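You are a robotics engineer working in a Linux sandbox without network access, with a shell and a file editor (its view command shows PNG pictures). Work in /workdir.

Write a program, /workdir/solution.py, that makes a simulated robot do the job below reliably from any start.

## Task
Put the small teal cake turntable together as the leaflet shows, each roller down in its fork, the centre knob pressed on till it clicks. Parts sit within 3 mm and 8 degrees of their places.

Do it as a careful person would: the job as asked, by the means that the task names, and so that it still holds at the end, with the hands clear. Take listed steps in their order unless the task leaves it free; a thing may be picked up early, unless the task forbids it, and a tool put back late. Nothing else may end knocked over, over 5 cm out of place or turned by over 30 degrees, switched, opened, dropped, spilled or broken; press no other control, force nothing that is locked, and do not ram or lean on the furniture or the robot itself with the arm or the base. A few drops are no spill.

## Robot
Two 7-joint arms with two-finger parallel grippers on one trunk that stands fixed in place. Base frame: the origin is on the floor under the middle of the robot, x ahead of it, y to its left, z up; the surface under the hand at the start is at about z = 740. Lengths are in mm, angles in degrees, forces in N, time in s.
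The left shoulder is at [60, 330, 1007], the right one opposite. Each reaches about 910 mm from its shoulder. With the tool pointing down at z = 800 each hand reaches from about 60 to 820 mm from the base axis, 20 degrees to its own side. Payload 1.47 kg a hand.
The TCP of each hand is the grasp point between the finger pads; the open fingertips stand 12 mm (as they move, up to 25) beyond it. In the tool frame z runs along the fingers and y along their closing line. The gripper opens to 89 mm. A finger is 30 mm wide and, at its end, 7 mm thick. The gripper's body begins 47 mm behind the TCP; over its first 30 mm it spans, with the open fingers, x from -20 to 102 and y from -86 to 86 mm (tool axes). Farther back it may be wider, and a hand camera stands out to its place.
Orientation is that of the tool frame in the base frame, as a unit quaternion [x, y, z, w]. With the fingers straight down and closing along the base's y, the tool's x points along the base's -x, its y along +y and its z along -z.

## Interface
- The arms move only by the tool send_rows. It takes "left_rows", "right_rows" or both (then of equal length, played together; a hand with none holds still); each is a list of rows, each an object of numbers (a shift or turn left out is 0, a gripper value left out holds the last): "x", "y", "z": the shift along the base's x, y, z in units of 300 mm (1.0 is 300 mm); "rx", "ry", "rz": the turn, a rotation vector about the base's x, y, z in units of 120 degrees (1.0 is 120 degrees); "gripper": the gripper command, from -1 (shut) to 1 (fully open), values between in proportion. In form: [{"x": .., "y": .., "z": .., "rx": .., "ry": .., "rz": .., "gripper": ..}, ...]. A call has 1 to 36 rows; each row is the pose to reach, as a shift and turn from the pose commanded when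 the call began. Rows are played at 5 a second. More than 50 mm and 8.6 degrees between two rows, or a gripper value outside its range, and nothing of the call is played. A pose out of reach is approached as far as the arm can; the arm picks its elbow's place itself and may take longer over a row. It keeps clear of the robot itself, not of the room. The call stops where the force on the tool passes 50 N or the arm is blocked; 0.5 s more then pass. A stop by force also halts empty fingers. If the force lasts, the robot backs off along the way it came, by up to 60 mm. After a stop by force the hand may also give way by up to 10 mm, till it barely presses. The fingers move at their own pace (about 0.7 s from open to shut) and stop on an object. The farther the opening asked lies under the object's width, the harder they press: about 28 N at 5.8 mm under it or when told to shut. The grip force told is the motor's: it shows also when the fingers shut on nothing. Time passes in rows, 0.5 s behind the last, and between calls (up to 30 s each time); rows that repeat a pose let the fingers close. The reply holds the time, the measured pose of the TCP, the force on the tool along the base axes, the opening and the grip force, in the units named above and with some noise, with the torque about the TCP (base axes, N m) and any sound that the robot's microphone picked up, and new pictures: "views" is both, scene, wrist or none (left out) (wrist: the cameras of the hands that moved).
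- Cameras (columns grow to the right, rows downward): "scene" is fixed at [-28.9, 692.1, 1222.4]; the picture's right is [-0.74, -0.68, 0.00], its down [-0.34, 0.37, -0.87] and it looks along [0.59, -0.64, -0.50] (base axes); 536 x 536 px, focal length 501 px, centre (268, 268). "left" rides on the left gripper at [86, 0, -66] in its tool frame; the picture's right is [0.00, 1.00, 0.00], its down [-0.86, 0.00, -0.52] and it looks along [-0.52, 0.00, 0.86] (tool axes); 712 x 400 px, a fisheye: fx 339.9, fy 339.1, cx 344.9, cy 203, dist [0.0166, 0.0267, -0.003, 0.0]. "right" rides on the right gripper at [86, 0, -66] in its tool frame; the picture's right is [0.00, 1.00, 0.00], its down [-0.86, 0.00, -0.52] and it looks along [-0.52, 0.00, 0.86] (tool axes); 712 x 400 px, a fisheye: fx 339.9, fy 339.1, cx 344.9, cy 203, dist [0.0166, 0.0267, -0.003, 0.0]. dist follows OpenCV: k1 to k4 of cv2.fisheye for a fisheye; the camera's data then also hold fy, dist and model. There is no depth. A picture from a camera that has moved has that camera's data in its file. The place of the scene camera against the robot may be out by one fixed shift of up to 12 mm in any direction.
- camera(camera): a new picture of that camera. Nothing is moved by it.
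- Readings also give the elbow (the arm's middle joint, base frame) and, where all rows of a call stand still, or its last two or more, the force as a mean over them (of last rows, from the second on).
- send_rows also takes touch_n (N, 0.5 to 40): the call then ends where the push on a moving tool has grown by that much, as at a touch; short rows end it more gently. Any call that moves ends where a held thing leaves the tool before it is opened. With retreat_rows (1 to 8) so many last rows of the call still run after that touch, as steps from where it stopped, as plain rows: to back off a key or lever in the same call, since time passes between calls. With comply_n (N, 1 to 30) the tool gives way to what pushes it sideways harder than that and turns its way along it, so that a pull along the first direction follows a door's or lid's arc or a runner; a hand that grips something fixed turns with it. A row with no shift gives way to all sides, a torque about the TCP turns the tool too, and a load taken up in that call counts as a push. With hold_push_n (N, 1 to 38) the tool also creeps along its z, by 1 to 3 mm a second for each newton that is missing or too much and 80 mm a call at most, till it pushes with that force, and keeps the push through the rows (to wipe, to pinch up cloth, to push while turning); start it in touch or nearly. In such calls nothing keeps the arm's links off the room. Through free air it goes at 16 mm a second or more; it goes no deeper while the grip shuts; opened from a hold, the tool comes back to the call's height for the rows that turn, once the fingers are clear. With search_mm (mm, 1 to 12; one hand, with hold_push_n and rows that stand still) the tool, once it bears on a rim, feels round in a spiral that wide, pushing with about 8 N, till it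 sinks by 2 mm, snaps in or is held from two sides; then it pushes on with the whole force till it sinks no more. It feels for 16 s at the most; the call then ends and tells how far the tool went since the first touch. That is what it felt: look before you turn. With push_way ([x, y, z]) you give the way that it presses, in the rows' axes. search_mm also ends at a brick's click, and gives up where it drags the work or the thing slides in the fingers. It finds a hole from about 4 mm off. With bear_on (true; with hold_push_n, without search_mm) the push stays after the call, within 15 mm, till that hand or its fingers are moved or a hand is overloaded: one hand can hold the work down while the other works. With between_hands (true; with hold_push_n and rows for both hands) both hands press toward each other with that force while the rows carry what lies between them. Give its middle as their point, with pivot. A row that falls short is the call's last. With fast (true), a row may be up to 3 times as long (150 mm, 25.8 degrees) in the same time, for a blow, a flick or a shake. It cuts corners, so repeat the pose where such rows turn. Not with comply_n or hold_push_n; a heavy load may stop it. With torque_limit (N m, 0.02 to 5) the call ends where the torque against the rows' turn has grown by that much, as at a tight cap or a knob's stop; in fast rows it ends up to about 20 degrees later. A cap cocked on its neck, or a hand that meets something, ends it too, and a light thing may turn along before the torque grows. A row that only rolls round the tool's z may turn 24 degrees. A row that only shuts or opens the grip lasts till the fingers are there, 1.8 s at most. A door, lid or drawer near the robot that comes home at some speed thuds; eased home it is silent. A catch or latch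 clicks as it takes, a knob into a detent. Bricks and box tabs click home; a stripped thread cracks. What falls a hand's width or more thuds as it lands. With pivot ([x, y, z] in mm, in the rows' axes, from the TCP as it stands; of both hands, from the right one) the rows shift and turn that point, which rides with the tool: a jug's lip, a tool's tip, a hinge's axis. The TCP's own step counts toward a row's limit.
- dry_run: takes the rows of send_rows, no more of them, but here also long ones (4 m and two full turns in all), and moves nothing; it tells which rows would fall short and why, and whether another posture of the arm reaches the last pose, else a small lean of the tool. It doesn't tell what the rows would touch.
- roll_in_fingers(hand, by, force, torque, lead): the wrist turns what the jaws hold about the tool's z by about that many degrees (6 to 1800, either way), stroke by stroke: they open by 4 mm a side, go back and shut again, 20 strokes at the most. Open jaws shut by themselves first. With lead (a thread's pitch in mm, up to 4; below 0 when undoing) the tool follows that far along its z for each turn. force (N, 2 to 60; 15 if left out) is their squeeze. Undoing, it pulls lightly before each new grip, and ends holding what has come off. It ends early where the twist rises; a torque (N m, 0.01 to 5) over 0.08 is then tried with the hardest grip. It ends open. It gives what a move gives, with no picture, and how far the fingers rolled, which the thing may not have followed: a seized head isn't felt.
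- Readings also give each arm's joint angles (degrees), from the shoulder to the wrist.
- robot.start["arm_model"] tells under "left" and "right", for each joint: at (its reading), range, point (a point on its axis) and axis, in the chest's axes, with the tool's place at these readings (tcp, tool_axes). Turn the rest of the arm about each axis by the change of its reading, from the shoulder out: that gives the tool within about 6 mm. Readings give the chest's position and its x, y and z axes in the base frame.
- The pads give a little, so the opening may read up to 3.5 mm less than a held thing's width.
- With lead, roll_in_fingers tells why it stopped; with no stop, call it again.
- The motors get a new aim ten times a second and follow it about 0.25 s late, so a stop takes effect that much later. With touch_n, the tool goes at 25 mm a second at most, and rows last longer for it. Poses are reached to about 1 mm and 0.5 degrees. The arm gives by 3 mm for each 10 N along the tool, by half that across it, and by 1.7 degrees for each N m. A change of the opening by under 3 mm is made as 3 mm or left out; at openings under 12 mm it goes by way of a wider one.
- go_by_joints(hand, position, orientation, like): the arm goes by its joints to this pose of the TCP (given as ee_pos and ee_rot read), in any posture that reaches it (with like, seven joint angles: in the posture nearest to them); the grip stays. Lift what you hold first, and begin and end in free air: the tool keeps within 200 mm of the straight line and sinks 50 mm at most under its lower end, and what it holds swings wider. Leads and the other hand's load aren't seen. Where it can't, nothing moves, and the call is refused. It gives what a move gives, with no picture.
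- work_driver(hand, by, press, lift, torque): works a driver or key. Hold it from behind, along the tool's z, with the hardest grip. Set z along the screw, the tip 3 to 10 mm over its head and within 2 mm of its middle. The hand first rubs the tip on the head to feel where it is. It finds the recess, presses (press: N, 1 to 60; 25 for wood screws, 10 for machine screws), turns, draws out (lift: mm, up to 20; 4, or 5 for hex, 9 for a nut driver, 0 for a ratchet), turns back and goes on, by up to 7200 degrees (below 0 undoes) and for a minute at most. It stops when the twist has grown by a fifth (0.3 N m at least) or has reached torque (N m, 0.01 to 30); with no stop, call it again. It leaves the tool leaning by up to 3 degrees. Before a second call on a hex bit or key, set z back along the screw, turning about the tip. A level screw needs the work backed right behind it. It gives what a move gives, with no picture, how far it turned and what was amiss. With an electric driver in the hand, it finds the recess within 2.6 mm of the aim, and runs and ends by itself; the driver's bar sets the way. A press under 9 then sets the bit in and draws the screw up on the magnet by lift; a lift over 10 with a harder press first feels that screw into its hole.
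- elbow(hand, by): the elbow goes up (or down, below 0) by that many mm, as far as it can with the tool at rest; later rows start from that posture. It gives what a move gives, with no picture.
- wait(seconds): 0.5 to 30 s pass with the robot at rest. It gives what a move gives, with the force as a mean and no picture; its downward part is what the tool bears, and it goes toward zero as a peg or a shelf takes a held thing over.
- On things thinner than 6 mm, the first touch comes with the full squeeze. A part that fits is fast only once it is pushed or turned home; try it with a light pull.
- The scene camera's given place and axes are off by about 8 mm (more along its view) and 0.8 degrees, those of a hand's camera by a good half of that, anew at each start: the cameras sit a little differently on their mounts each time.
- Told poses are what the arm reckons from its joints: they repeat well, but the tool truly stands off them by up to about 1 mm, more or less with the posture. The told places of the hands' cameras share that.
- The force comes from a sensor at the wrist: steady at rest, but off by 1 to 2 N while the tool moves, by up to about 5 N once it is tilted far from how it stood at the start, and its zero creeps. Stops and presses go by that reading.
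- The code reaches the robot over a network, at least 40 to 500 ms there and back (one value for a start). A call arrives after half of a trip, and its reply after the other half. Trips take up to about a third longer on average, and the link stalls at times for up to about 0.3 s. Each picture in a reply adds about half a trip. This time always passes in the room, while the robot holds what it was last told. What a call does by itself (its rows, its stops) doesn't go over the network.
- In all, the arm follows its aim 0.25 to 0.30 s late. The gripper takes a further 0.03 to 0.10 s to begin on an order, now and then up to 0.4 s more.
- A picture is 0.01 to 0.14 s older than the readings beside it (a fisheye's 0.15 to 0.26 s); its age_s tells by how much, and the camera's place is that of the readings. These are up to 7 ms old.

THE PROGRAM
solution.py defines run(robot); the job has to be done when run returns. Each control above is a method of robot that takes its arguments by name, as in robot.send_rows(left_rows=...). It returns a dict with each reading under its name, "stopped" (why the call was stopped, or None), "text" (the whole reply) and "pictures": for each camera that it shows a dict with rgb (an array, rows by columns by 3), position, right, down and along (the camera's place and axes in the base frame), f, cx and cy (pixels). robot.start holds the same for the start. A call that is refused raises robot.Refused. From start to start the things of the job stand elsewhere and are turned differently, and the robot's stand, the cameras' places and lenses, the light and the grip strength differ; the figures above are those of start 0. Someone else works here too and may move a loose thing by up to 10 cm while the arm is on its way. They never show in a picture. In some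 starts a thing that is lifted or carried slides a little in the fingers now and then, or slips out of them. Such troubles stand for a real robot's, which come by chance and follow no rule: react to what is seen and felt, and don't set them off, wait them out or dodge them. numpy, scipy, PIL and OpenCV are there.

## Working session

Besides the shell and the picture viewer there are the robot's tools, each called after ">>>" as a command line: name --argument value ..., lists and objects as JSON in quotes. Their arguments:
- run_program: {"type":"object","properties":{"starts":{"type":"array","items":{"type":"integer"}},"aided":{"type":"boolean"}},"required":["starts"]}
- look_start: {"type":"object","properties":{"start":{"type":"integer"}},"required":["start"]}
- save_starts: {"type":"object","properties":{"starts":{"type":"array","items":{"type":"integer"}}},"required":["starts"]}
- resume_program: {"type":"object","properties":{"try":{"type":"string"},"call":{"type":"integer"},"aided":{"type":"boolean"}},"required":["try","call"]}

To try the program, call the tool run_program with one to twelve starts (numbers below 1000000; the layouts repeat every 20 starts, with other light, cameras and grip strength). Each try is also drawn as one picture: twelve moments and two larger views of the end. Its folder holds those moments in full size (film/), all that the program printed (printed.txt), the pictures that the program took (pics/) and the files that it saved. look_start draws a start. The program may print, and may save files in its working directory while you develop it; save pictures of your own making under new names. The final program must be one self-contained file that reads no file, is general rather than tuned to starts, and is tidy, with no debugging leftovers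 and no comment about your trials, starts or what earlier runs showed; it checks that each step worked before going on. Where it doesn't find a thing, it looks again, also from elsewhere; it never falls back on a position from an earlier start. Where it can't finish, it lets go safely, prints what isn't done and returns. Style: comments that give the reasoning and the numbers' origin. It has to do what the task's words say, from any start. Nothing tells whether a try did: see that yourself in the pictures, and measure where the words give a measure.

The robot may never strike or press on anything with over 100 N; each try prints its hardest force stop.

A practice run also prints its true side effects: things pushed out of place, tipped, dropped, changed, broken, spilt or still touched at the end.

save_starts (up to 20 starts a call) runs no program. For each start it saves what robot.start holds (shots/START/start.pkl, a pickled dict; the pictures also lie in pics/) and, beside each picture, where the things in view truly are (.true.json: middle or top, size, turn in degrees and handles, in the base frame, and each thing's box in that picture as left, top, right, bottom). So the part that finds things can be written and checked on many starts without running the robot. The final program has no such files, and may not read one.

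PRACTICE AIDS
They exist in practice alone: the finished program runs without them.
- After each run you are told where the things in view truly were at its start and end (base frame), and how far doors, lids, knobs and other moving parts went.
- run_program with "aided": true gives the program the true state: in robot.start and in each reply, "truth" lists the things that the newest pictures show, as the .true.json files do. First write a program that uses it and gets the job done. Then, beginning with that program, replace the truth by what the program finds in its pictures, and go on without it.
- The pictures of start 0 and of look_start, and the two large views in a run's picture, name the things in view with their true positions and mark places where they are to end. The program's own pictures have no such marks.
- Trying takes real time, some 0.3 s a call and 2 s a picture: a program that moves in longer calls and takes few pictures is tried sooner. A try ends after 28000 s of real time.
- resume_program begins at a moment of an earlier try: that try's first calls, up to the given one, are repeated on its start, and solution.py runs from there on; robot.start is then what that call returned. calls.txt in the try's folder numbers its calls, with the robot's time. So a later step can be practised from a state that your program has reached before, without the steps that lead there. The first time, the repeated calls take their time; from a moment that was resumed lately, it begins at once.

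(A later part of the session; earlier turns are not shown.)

>>> run_program --starts '[0]'

```text
start 0: the program crashed; ended at 34 s after 28 calls; force stops 0; side effects: none; picture: runs/008_start0/film.png
truly, at the start (base frame, mm): turntable foot middle [503.0, 128.0, 771.0], turned -84.0 degrees; bronze bush middle [404.0, 7.0, 749.0], turned -75.0 degrees; roller cage middle [487.0, -100.0, 749.0], turned -1.0 degrees; turntable roller middle [623.0, 407.0, 759.0], turned -90.0 degrees; turntable roller middle [623.0, 353.0, 759.0], turned -90.0 degrees; turntable roller middle [622.0, 299.0, 759.0], turned -90.0 degrees; turntable roller middle [681.0, 379.0, 759.0], turned -90.0 degrees; turntable roller middle [680.0, 325.0, 759.0], turned -90.0 degrees; small platter middle [457.0, 342.0, 749.0], turned 100.0 degrees; centre knob middle [485.0, 5.0, 747.0], turned 159.0 degrees; turntable leaflet middle [719.0, 25.0, 883.0], turned -90.0 degrees; cocoa tin middle [382.0, 580.0, 804.0], turned -90.0 degrees; silicone seal middle [545.0, -329.0, 784.0], turned -90.0 degrees; roller holder middle [652.0, 353.0, 746.0], turned -90.0 degrees; nozzle holder middle [545.0, -365.0, 762.0], turned -90.0 degrees; star nozzle middle [545.0, -399.0, 774.0], turned -90.0 degrees
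truly, at the end (base frame, mm): turntable foot middle [503.0, 128.0, 771.0], turned -84.0 degrees; bronze bush middle [398.0, -53.0, 750.0], turned -68.0 degrees; roller cage middle [487.0, -100.0, 749.0], turned -1.0 degrees; turntable roller middle [623.0, 407.0, 759.0], turned -90.0 degrees; turntable roller middle [623.0, 353.0, 759.0], turned -90.0 degrees; turntable roller middle [622.0, 299.0, 759.0], turned -90.0 degrees; turntable roller middle [681.0, 379.0, 759.0], turned -90.0 degrees; turntable roller middle [680.0, 325.0, 759.0], turned -90.0 degrees; small platter middle [457.0, 342.0, 749.0], turned 100.0 degrees; centre knob middle [485.0, 5.0, 747.0], turned 159.0 degrees; turntable leaflet middle [719.0, 25.0, 883.0], turned -90.0 degrees; nozzle ring middle [435.0, -410.0, 751.0], turned -90.0 degrees; finger grip middle [415.0, -530.0, 753.0], turned -90.0 degrees; star nozzle middle [545.0, -399.0, 774.0], turned -90.0 degrees; silicone seal middle [545.0, -329.0, 784.0], turned -90.0 degrees; nozzle holder middle [545.0, -365.0, 762.0], turned -90.0 degrees
calibrated [ 5.29 -1.34  4.02 -0.13 -0.37  0.7 ] [503.49 128.53 760.52] 0.9210526315789473
bush [[402.2, 6.2, 742.0, 0.0]]
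cage [[482.7, -102.4, 743.1, -2.2]]
roller [[625.7, 402.8, 758.3, 1.9], [624.9, 294.3, 758.6, 3.9], [683.5, 374.2, 758.8, 3.6], [684.1, 319.9, 758.5, 3.7], [623.6, 348.4, 759.8, 4.4]]
platter [[456.9, 340.2, 740.9, 98.7]]
knob [[482.8, 2.3, 742.1, 0.0]]
fit_bush
  inspect bush [403.58   7.28 740.56   0.     0.     0.  ] 0.0
Traceback (most recent call last):
  File "solution.py", line 765, in run
    try: _run(robot)
         ~~~~^^^^^^^
  File "solution.py", line 738, in run
    step()
    ~~~~^^
  File "solution.py", line 648, in fit_bush
    pose = self.inspect(THE_BUSH, pose, yaw, 0, 40)
  File "solution.py", line 593, in inspect
    raise Mishap(f'the {part.name} is not where it was')
<run_path>.Mishap: the bush is not where it was
```

```bash
cd /workdir && ls -la dev runs && cat dev/build.sh dev/footer.py
```

```text
dev:
total 1488
drwxr-xr-x 2 agent agent    4096 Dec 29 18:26 .
drwxr-xr-x 7 agent agent    4096 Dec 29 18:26 ..
-rw-r--r-- 1 agent agent 1398712 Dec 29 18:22 a.png
-rw-r--r-- 1 agent agent    2298 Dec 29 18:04 base.py
-rwxr-xr-x 1 agent agent     293 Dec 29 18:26 build.sh
-rw-r--r-- 1 agent agent    1426 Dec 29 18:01 ex1.py
-rw-r--r-- 1 agent agent    1179 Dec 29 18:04 ex2.py
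-rw-r--r-- 1 agent agent    2252 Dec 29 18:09 ex3.py
-rw-r--r-- 1 agent agent    1603 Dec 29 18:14 ex4.py
-rw-r--r-- 1 agent agent    1517 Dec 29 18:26 footer.py
-rw-r--r-- 1 agent agent     196 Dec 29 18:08 heL0.pkl
-rw-r--r-- 1 agent agent     250 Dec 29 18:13 m1.py
-rw-r--r-- 1 agent agent    1931 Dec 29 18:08 m2.py
-rw-r--r-- 1 agent agent     516 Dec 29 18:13 m3.py
-rw-r--r-- 1 agent agent     752 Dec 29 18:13 m4.py
-rw-r--r-- 1 agent agent    1210 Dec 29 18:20 m5.py
-rw-r--r-- 1 agent agent    2332 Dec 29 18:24 p1_head.py
-rw-r--r-- 1 agent agent   16296 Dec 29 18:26 p2_vision.py
-rw-r--r-- 1 agent agent    3914 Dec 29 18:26 p3_hand.py
-rw-r--r-- 1 agent agent   11407 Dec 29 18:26 p4_job.py
-rw-r--r-- 1 agent agent    1173 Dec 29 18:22 t1.py
-rw-r--r-- 1 agent agent    1829 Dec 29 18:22 t2.py
-rw-r--r-- 1 agent agent     645 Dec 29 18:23 t3.py
-rw-r--r-- 1 agent agent    1404 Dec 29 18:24 t4.py
-rw-r--r-- 1 agent agent    1597 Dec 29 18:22 tv.py
-rw-r--r-- 1 agent agent    3727 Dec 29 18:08 vis.py

runs:
total 32
drwxr-xr-x 8 agent agent 4096 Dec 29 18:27 .
drwxr-xr-x 7 agent agent 4096 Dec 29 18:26 ..
drwxr-xr-x 4 agent agent 4096 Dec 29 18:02 002_start0
drwxr-xr-x 4 agent agent 4096 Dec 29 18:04 003_start0
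drwxr-xr-x 4 agent agent 4096 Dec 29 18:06 004_start0
drwxr-xr-x 4 agent agent 4096 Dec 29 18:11 005_start0
drwxr-xr-x 4 agent agent 4096 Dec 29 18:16 006_start0
drwxr-xr-x 4 agent agent 4096 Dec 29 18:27 008_start0
#!/bin/bash
cd /workdir/dev
if [ "$1" = final ]; then cat p1_head.py p2_vision.py p3_hand.py p4_job.py > ../solution.py; else cat p1_head.py p2_vision.py p3_hand.py p4_job.py footer.py $1 > ../solution.py; fi
python3 -m py_compile ../solution.py && wc -l ../solution.py; rm -rf ../__pycache__


# ---- development hooks
import pickle as _pickle
np.set_printoptions(precision=2, suppress=True, linewidth=200)
_run, _look, _send = run, Hand.look, Hand.send
_views, _log = [], []
def _look2(self):
    v = _look(self)
    _views.append(dict(rgb=v.rgb.astype(np.uint8), position=v.place, right=v.axes[:, 0], down=v.axes[:, 1], along=v.axes[:, 2], f=v.focal[0], fy=v.focal[1],
                       cx=v.centre[0], cy=v.centre[1], dist=v.dist, tcp=self.tcp, quat=Rotation.from_matrix(self.axes).as_quat(), w=self.opening, mount=self.mount.copy(), time=self.reply['time']))
    _log.append(f'    view {len(_views) - 1}')
    return v
def _send2(self, rows, **o):
    before = self.tcp
    try: return _send(self, rows, **o)
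    finally:
        r = self.reply; want = np.array([rows[-1].get(k, 0) for k in 'xyz']) * 300
        extra = [l for l in r['text'].split('\n') if not l.startswith(('time', 'left_', 'right_', 'chest', 'left joints', 'right joints', 'stops so'))]
        _log.append(f"{r['time']:.1f} {self.side[0]} n{len(rows)} {o or ''} at {self.tcp} yaw {self.yaw:.0f} err {self.tcp - before - want} f {self.force} w {self.opening} j {np.round(r[self.side + '_joint angles']).astype(int).tolist()} {' | '.join(extra)}")
_print = print
def print(*a):
    _print(*a); _log.append('## ' + ' '.join(map(str, a)))
Hand.look, Hand.send = _look2, _send2
def run(robot):
    try: _run(robot)
    finally:
        _pickle.dump(_views, open('views.pkl', 'wb')); open('log.txt', 'w').write('\n'.join(_log) + '\n')
```

```bash
cd /workdir && cat dev/p1_head.py dev/p2_vision.py
```

```text
"""Assemble the small cake turntable in the order of its leaflet.

1 foot (stays where it stands), 2 bush onto the spindle, 3 roller cage over the bush,
4 five rollers into the forks, 5 platter onto the spindle, 6 knob pressed on till it clicks.

The fits leave 1.5 to 2.5 mm of lead-in, less than the error of the hand camera's given
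mount, so that camera is first calibrated on the foot's track. Every part is then located by
fitting its outline to the pictures: before it is gripped, in the fingers, and once in place.
Lengths are in mm, angles in degrees, forces in N.
"""
import math

import cv2
import numpy as np
from scipy import ndimage
from scipy.spatial.transform import Rotation

# Sizes of the parts, measured in calibrated pictures. A part's origin is the middle of its
# underside; a roller's is its centre.
TABLE_Z = 740.0          # from the task; the calibration refines it
TRACK_H = 20.3           # the foot's grey track above the table
SPINDLE_H = 41.7         # the spindle's tip above the track
BUSH_H, KNOB_H, CAGE_H, PLATTER_H = 19.0, 15.0, 18.0, 18.0
SKIRT_H = 10.0           # the platter's rim hangs this far below its plate
FORK_R = 52.0            # a roller's centre from the spindle
ROLLER_R = 11.0
HOLDER_H = 12.0          # the rollers' block; their centres lie 7 mm above it
HOLE_R, HOLE_AT = 14.0, 31.0    # the platter's two finger holes

X, Y, Z = np.eye(3)


def turn(axis, degrees):
    return Rotation.from_euler(axis, degrees, degrees=True).as_matrix()


def wrap(angle, period=360.0):
    return (angle + period / 2) % period - period / 2


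def heading(degrees):
    return turn('z', degrees) @ X


def bearing(vector):
    return math.degrees(math.atan2(vector[1], vector[0]))


def apart(a, b):
    """Distance between two places, seen from above."""
    return math.hypot(a[0] - b[0], a[1] - b[1])


# A part's pose is the vector (x, y, z, yaw, pitch, roll).
def make_pose(place, yaw=0.0, pitch=0.0, roll=0.0):
    return np.array([*place, yaw, pitch, roll], float)


def axes_of(pose):
    return turn('ZYX', pose[3:])


def placed(pose, points):
    return points @ axes_of(pose).T + pose[:3]


def tip_reach(opening):
    """How far the fingertips stand beyond the TCP: they swing on 55 mm links, 12 mm when open."""
    return math.sqrt(55.0 ** 2 - (opening / 2 - 8.9) ** 2) - 30.0


# ---------------------------------------------------------------------------------- pictures

def box(xs, ys, zs):
    return np.array([[x, y, z] for x in xs for y in ys for z in zs], float)


def circle(radius, z=0.0, count=48):
    angles = np.arange(count) * 2 * np.pi / count
    return np.column_stack([radius * np.cos(angles), radius * np.sin(angles), np.full(count, z)])


class View:
    """A hand camera's picture, with the geometry to go between pixels and the room."""

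    def __init__(self, picture, hand):
        self.hand = hand
        self.rgb = picture['rgb'].astype(np.float32)
        u, _, vt = np.linalg.svd(np.column_stack([picture[k] for k in ('right', 'down', 'along')]))
        self.axes, self.place = u @ vt, np.array(picture['position'], float)
        self.focal = np.array([picture['f'], picture['fy']])
        self.centre = np.array([picture['cx'], picture['cy']])
        self.dist = picture['dist']
        self.colours = {}
        self.free = self._mask_fingers(hand)

    def project(self, points, mount=None):
        """Pixels of points. mount is the camera's shift and turn from its given place."""
        mount = self.hand.mount if mount is None else mount
        q = ((points - self.place) @ self.axes - mount[:3]) @ turn('xyz', mount[3:])
        off_axis = np.hypot(q[..., 0], q[..., 1]) + 1e-9
        angle = np.arctan2(off_axis, q[..., 2])
        bent = angle * np.polyval([*self.dist[::-1], 1.0], angle ** 2)
        return q[..., :2] * (bent / off_axis)[..., None] * self.focal + self.centre

    def _mask_fingers(self, hand):
        """Where the picture shows the room: not the fingers and their links, not the lens' rim."""
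        free = (self.rgb.max(axis=2) > 0).astype(np.uint8)
        free = cv2.erode(cv2.morphologyEx(free, cv2.MORPH_CLOSE, np.ones((15, 15))), np.ones((7, 7)))
        inner, tip = hand.opening / 2, tip_reach(hand.opening)
        for side in (-1, 1):
            pad = box((-16, 16), (side * (inner - 0.5), side * (inner + 9)), (tip - 45, tip + 1))
            link = box((-17, 19), (side * inner, side * (inner + 28)), (tip - 60, tip - 36))
            for piece in (pad, link):
                pixels = self.project(piece @ hand.axes.T + hand.tcp).round().astype(np.int32)
                cv2.fillConvexPoly(free, cv2.convexHull(pixels), 0)
        return cv2.erode(free, np.ones((5, 5)), borderValue=0).astype(np.float32)

    def colour(self, name):
        """How teal, pink, golden, dark or black each pixel is. Ratios, so the light drops out."""
        if name not in self.colours:
            r, g, b = cv2.split(cv2.GaussianBlur(self.rgb, (0, 0), 0.7) + 6)
            self.colours[name] = {
                'teal': lambda: (g - r) / (g + r),
                'pink': lambda: 2 * (r + b - 2 * g) / (r + b + 2 * g),
                'gold': lambda: (r - b) / (r + b),
                'dark': lambda: -0.3 * np.log(r + g + b),
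                # Dark and colourless: a shadow is dark too, but keeps the colour of its ground.
                'black': lambda: self.colour('dark') - (np.hypot(r - g, r - b) / (r + g + b + 30)) * 1.5,
            }[name]()
        return self.colours[name]

    def on_wood(self, place):
        """Whether a small thing has bare wood round it, as no drawing on the leaflet has."""
        pixels = self.project(circle(25) + place)
        pixels = pixels[sample(self.free, pixels) > 0.99]
        wood = (sample(self.colour('gold'), pixels) > 0.08) & (sample(self.colour('teal'), pixels) < -0.04)
        return wood.sum() > 0.5 * len(wood)


def sample(image, pixels):
    """The image between its pixels; 0 outside it."""
    return ndimage.map_coordinates(image, [pixels[..., 1], pixels[..., 0]], order=1)


# ------------------------------------------------------------------------------------ shapes

class Rings:
    """Flat circles, each (centre, radius, colour, side, half).

    side is 1 where the colour lies inside the circle, else -1. half is 1 or -1 where only the
    half near to or far from the camera shows as an edge, else 0.
    """

    def __init__(self, circles):
        self.circles = circles

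    def outline(self, view, pose):
        """Points of the part, the picture's direction out of the colour there, and the colour."""
        edges = []
        for centre, radius, colour, side, half in self.circles:
            points = circle(radius, count=int(24 + radius)) + centre
            pixels = view.project(placed(pose, points))
            along = np.roll(pixels, -1, axis=0) - np.roll(pixels, 1, axis=0)
            normals = along[:, ::-1] * (1, -1) / np.linalg.norm(along, axis=1)[:, None]
            outward = np.sign(np.sum(normals * (pixels - pixels.mean(axis=0))))
            to_camera = (view.place - pose[:3]) @ axes_of(pose) - centre
            keep = half * (points - centre) @ to_camera >= 0
            edges.append((points[keep], normals[keep] * outward * side, colour))
        return edges


class Solid:
    """A part of one colour made of convex pieces. Its outline below 'floor' may be hidden."""

    def __init__(self, colour, pieces, floor=-np.inf):
        self.colour, self.pieces, self.floor = colour, pieces, floor

    def outline(self, view, pose):
        covered = np.zeros(view.free.shape, np.uint8)
        points, normals = [], []
        for piece in self.pieces:
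            pixels = view.project(placed(pose, piece))
            order = cv2.convexHull(pixels.astype(np.float32), returnPoints=False)[:, 0]
            cv2.fillConvexPoly(covered, (pixels[order] * 16).round().astype(np.int32), 1, shift=4)
            loop = np.append(order, order[0])
            sides = np.diff(pixels[loop], axis=0)
            lengths = np.linalg.norm(sides, axis=1) + 1e-9
            ends = np.append(0, np.cumsum(lengths))
            at = np.arange(1.0, ends[-1], 2.5)          # a point every 2.5 pixels
            side = np.searchsorted(ends, at) - 1
            points.append(np.column_stack([np.interp(at, ends, c) for c in piece[loop].T]))
            normals.append(sides[side][:, ::-1] * (1, -1) / lengths[side][:, None])
        points, normals = np.vstack(points), np.vstack(normals)
        world = placed(pose, points)
        pixels = view.project(world)
        keep = world[:, 2] - pose[2] > self.floor
        for beyond in (2.0, 3.5):                       # only edges against the background
            keep &= sample(covered, pixels + beyond * normals) == 0
        return [(points[keep], normals[keep], self.colour)]


def turned_piece(*profile):
    return np.vstack([circle(radius, z) for radius, z in profile])


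def cage_pieces():
    """The hub and five arms; each fork is two cheeks, two side bars and four posts."""
    arm = [box((17, 42), (-3.8, 3.8), (0, 5))]
    for side in (-1, 1):
        cheek = (FORK_R + side * 7, FORK_R + side * 10.8)
        arm.append(box(cheek, (-15, 15), (0, 7.2)))
        arm.append(box((44, 60), (side * 12, side * 15), (0, 4.5)))
        post = ((3, 7), (11, 7), (7.8, 16.8), (5, 16.8), (3, 12))
        arm += [np.array([[r, way * t, z] for r in cheek for t, z in post]) for way in (-1, 1)]
    hub = turned_piece((18, 0), (18, CAGE_H - 0.6))
    return [hub] + [piece @ turn('z', 72 * k).T for k in range(5) for piece in arm]


TREAD = turned_piece((10, -6), (11, -5), (11, 5), (10, 6))[:, ::-1]     # its axle lies along x

# The foot's origin is the middle of its track. The platter has two raised teal rings; through
# its holes the dark shows between the near top edge and the far bottom edge.
FOOT = Rings([((0, 0, 0), 44.0, 'teal', 1, 0), ((0, 0, 0), 60.0, 'teal', -1, 0)])
PLATTER = Rings([((0, 0, PLATTER_H + 0.8), radius, 'teal', side, 0)
                 for radius, side in ((58.4, -1), (63.7, 1), (78.4, -1), (83.7, 1))]
                + [((at, 0, z), HOLE_R, 'dark', 1, half)
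                   for at in (-HOLE_AT, HOLE_AT) for z, half in ((PLATTER_H, 1), (SKIRT_H, -1))])
BUSH = Solid('gold', [turned_piece((11, 0), (11, BUSH_H - 1.7), (9.3, BUSH_H))])
KNOB = Solid('teal', [turned_piece((11, 0), (11, KNOB_H - 2), (9, KNOB_H))])
CAGE = Solid('black', cage_pieces())
ROLLER = Solid('pink', [TREAD], floor=-6.0)             # the rest may be in a pocket or a fork


# ----------------------------------------------------------------------------------- fitting

EDGE_STEP = 0.05        # least change of a colour over two pixels that counts as an edge
EDGE_NOISE = 1.5        # pixels; more than one edge's scatter, as neighbours share their errors
MOUNT_SPREAD = (5, 5, 5, 0.5, 0.5, 0.5)      # the error of a hand camera's given place and axes


def find_edges(view, shape, pose, window, mount=None):
    """Look across the expected outline, window pixels either way, for the colour's steepest drop.

    Gives the part's points, the normals, the edges' pixels, and how many points were in sight.
    """
    steps = np.arange(-window - 1, window + 1.01, 0.25)
    middles = steps[4:-4]
    found, in_sight = [], 0
    for points, normals, colour in shape.outline(view, pose):
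        pixels = view.project(placed(pose, points), mount)
        across = pixels[:, None] + normals[:, None] * steps[:, None]
        free = sample(view.free, across).min(axis=1, initial=1) > 0.99
        profile = sample(view.colour(colour), across)
        drop = profile[:, :-8] - profile[:, 8:]
        peak, at = drop.max(axis=1), drop.argmax(axis=1)
        weight = np.clip(drop - 0.6 * peak[:, None], 0, None) * (abs(middles - middles[at, None]) < 2.1)
        offset = weight @ middles / (weight.sum(axis=1) + 1e-9)
        good = free & (peak > EDGE_STEP) & (at > 0) & (at < len(middles) - 1)
        found.append((points[good], normals[good], (pixels + normals * offset[:, None])[good]))
        in_sight += free.sum()
    return *(np.vstack(column) for column in zip(*found)), in_sight


def fit(views, shape, pose, spread, windows=(8, 4, 3), calibrate=False):
    """Move a shape onto its edges in the views; with calibrate, the camera's mount too.

    spread tells how far each number of the pose may be off (0: it is known). Gives the pose and
    the share of the outline that lies within 1.2 pixels of an edge, in the worst of the views.
    """
    hand = views[0].hand
    first = np.array([*pose, *hand.mount, 0.0])         # the last: pixels by which blur swells it
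    spread = np.array([*spread, *(MOUNT_SPREAD if calibrate else (0,) * 6), 0.3], float)
    free, now = np.flatnonzero(spread), first.copy()

    def misses(state):
        return [np.sum((view.project(placed(state[:6], points), state[6:12]) - pixels) * normals, axis=1)
                + state[12] for view, (points, normals, pixels, _) in zip(views, edges)]

    for window in windows:
        edges = [find_edges(view, shape, now[:6], window, now[6:12]) for view in views]
        miss = np.concatenate(misses(now))
        slopes = np.column_stack([(np.concatenate(misses(now + 0.01 * np.eye(13)[i])) - miss) / 0.01
                                  for i in free])
        prior, step = spread[free] ** -2, np.zeros(len(free))
        for scale in np.geomspace(window, window / 4, 8):      # stray edges count ever less
            weight = 1 / (1 + ((miss + slopes @ step) / scale) ** 2) / EDGE_NOISE ** 2
            step = -np.linalg.solve(slopes.T * weight @ slopes + np.diag(prior),
                                    slopes.T * weight @ miss + prior * (now - first)[free])
        now[free] += step
    share = min(np.sum(abs(miss) < 1.2) / max(in_sight, 20)
                for miss, (*_, in_sight) in zip(misses(now), edges))
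    if calibrate:
        hand.mount = now[6:12]
    return now[:6], share


# ----------------------------------------------------------------------------------- finding

MAP_STEP = 1.5          # mm per pixel of the pictures redrawn as seen from above


def spot_pattern(radius, _):
    return radius < 7, (radius > 20) & (radius < 26)


def foot_pattern(radius, _):
    return (abs(radius - 33) < 7) | (abs(radius - 69) < 5), abs(radius - 52) < 5


def platter_pattern(radius, _):
    from_ring = np.minimum(abs(radius - 61), abs(radius - 81))
    return from_ring < 2, (from_ring > 5) & (from_ring < 10)


def cage_pattern(radius, angle):
    angle = np.radians(wrap(angle, 72))
    out, across = radius * np.cos(angle), abs(radius * np.sin(angle))
    inside = (radius < 17) | ((out < 63) & (across < np.where(out < 41, 3.5, 14)))
    return inside, (radius > 24) & (radius < 70) & (across > np.where(out < 37, 9, 20))


class Part:
    """How a kind of part looks.

    pattern(radius, angle) tells where it has its colour, and where not, in a plane 'level'
    above its origin; contrast is about half of what a true one gives. 'rest' is the height of
    its origin above the table where it is laid out, 'symmetry' the turn after which it looks
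    the same (0 if it is round), 'radius' the room that it takes.
    """

    def __init__(self, name, shape, colour, pattern, contrast, level, rest, symmetry, radius):
        self.name, self.shape, self.colour, self.pattern = name, shape, colour, pattern
        self.contrast, self.level, self.rest = contrast, level, rest
        self.symmetry, self.radius = symmetry, radius

    def spread(self, sideways, height, yaw=10.0, tilt=0.0):
        return sideways, sideways, height, yaw if self.symmetry else 0, tilt, tilt

    def candidates(self, view, z):
        """Rough poses, the clearest first, of what looks like this part with its origin at z."""
        along = view.axes[:, 2]
        middle = view.place + along * (z + self.level - view.place[2]) / along[2]
        steps = np.arange(-200, 201) * MAP_STEP
        plane = middle + steps[:, None, None] * Y + steps[:, None] * X
        pixels = view.project(plane).astype(np.float32)
        seen = cv2.remap(view.free, pixels, None, cv2.INTER_NEAREST)
        colour = cv2.remap(view.colour(self.colour), pixels, None, cv2.INTER_LINEAR) * seen

        def mean_under(mask):
            kernel = mask.astype(np.float32) / mask.sum()
            total, cover = (cv2.filter2D(image, -1, kernel, borderType=cv2.BORDER_CONSTANT)
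                            for image in (colour, seen))
            return np.where(cover > 0.65, total / np.maximum(cover, 0.65), np.nan)

        span = int(max(self.radius + 8, 27) / MAP_STEP)
        y, x = np.mgrid[-span:span + 1, -span:span + 1] * MAP_STEP
        yaws = range(0, 72, 6) if self.pattern is cage_pattern else (0,)
        scores = []
        for yaw in yaws:
            inside, outside = self.pattern(np.hypot(x, y), np.degrees(np.arctan2(y, x)) - yaw)
            scores.append(np.nan_to_num(mean_under(inside) - mean_under(outside)))
        best = np.max(scores, axis=0)
        peaks = np.argwhere((best > self.contrast) & (best == ndimage.maximum_filter(best, span)))
        peaks = sorted(map(tuple, peaks), key=lambda peak: -best[peak])[:12]
        return [make_pose((*plane[peak][:2], z), yaws[np.argmax([s[peak] for s in scores])])
                for peak in peaks]

    def match(self, views, pose, height_spread):
        """The best fit of this part near a rough pose, whatever its yaw."""
        if self.shape is PLATTER:
            pose = fit(views, PLATTER, pose, (5, 5, height_spread, 0, 0, 0))[0]
            ring = placed(make_pose(pose[:3]), circle(HOLE_AT, PLATTER_H - 4, 180))
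            dark = sum(sample(view.colour('dark'), view.project(ring)) for view in views)
            pose[3] = 2 * np.argmax(ndimage.gaussian_filter1d(dark[:90] + dark[90:], 6, mode='wrap'))
        turns = (0, 45, 90, 135) if self.shape is ROLLER else (0,)
        return max((fit(views, self.shape, pose + (0, 0, 0, extra, 0, 0),
                        self.spread(5, height_spread, 20), (8, 6, 4, 3)) for extra in turns),
                   key=lambda result: result[1])


THE_FOOT = Part('foot', FOOT, 'teal', foot_pattern, 0.15, 0, TRACK_H, 0, 80)
THE_BUSH = Part('bush', BUSH, 'gold', spot_pattern, 0.12, 10, 0, 0, 11)
THE_CAGE = Part('cage', CAGE, 'black', cage_pattern, 0.2, 6, 0, 72, 65)
A_ROLLER = Part('roller', ROLLER, 'pink', spot_pattern, 0.12, 2, HOLDER_H + 7, 180, 13)
THE_PLATTER = Part('platter', PLATTER, 'teal', platter_pattern, 0.12, PLATTER_H, 0, 180, 95)
THE_KNOB = Part('knob', KNOB, 'teal', spot_pattern, 0.25, 10, 0, 0, 11)
```

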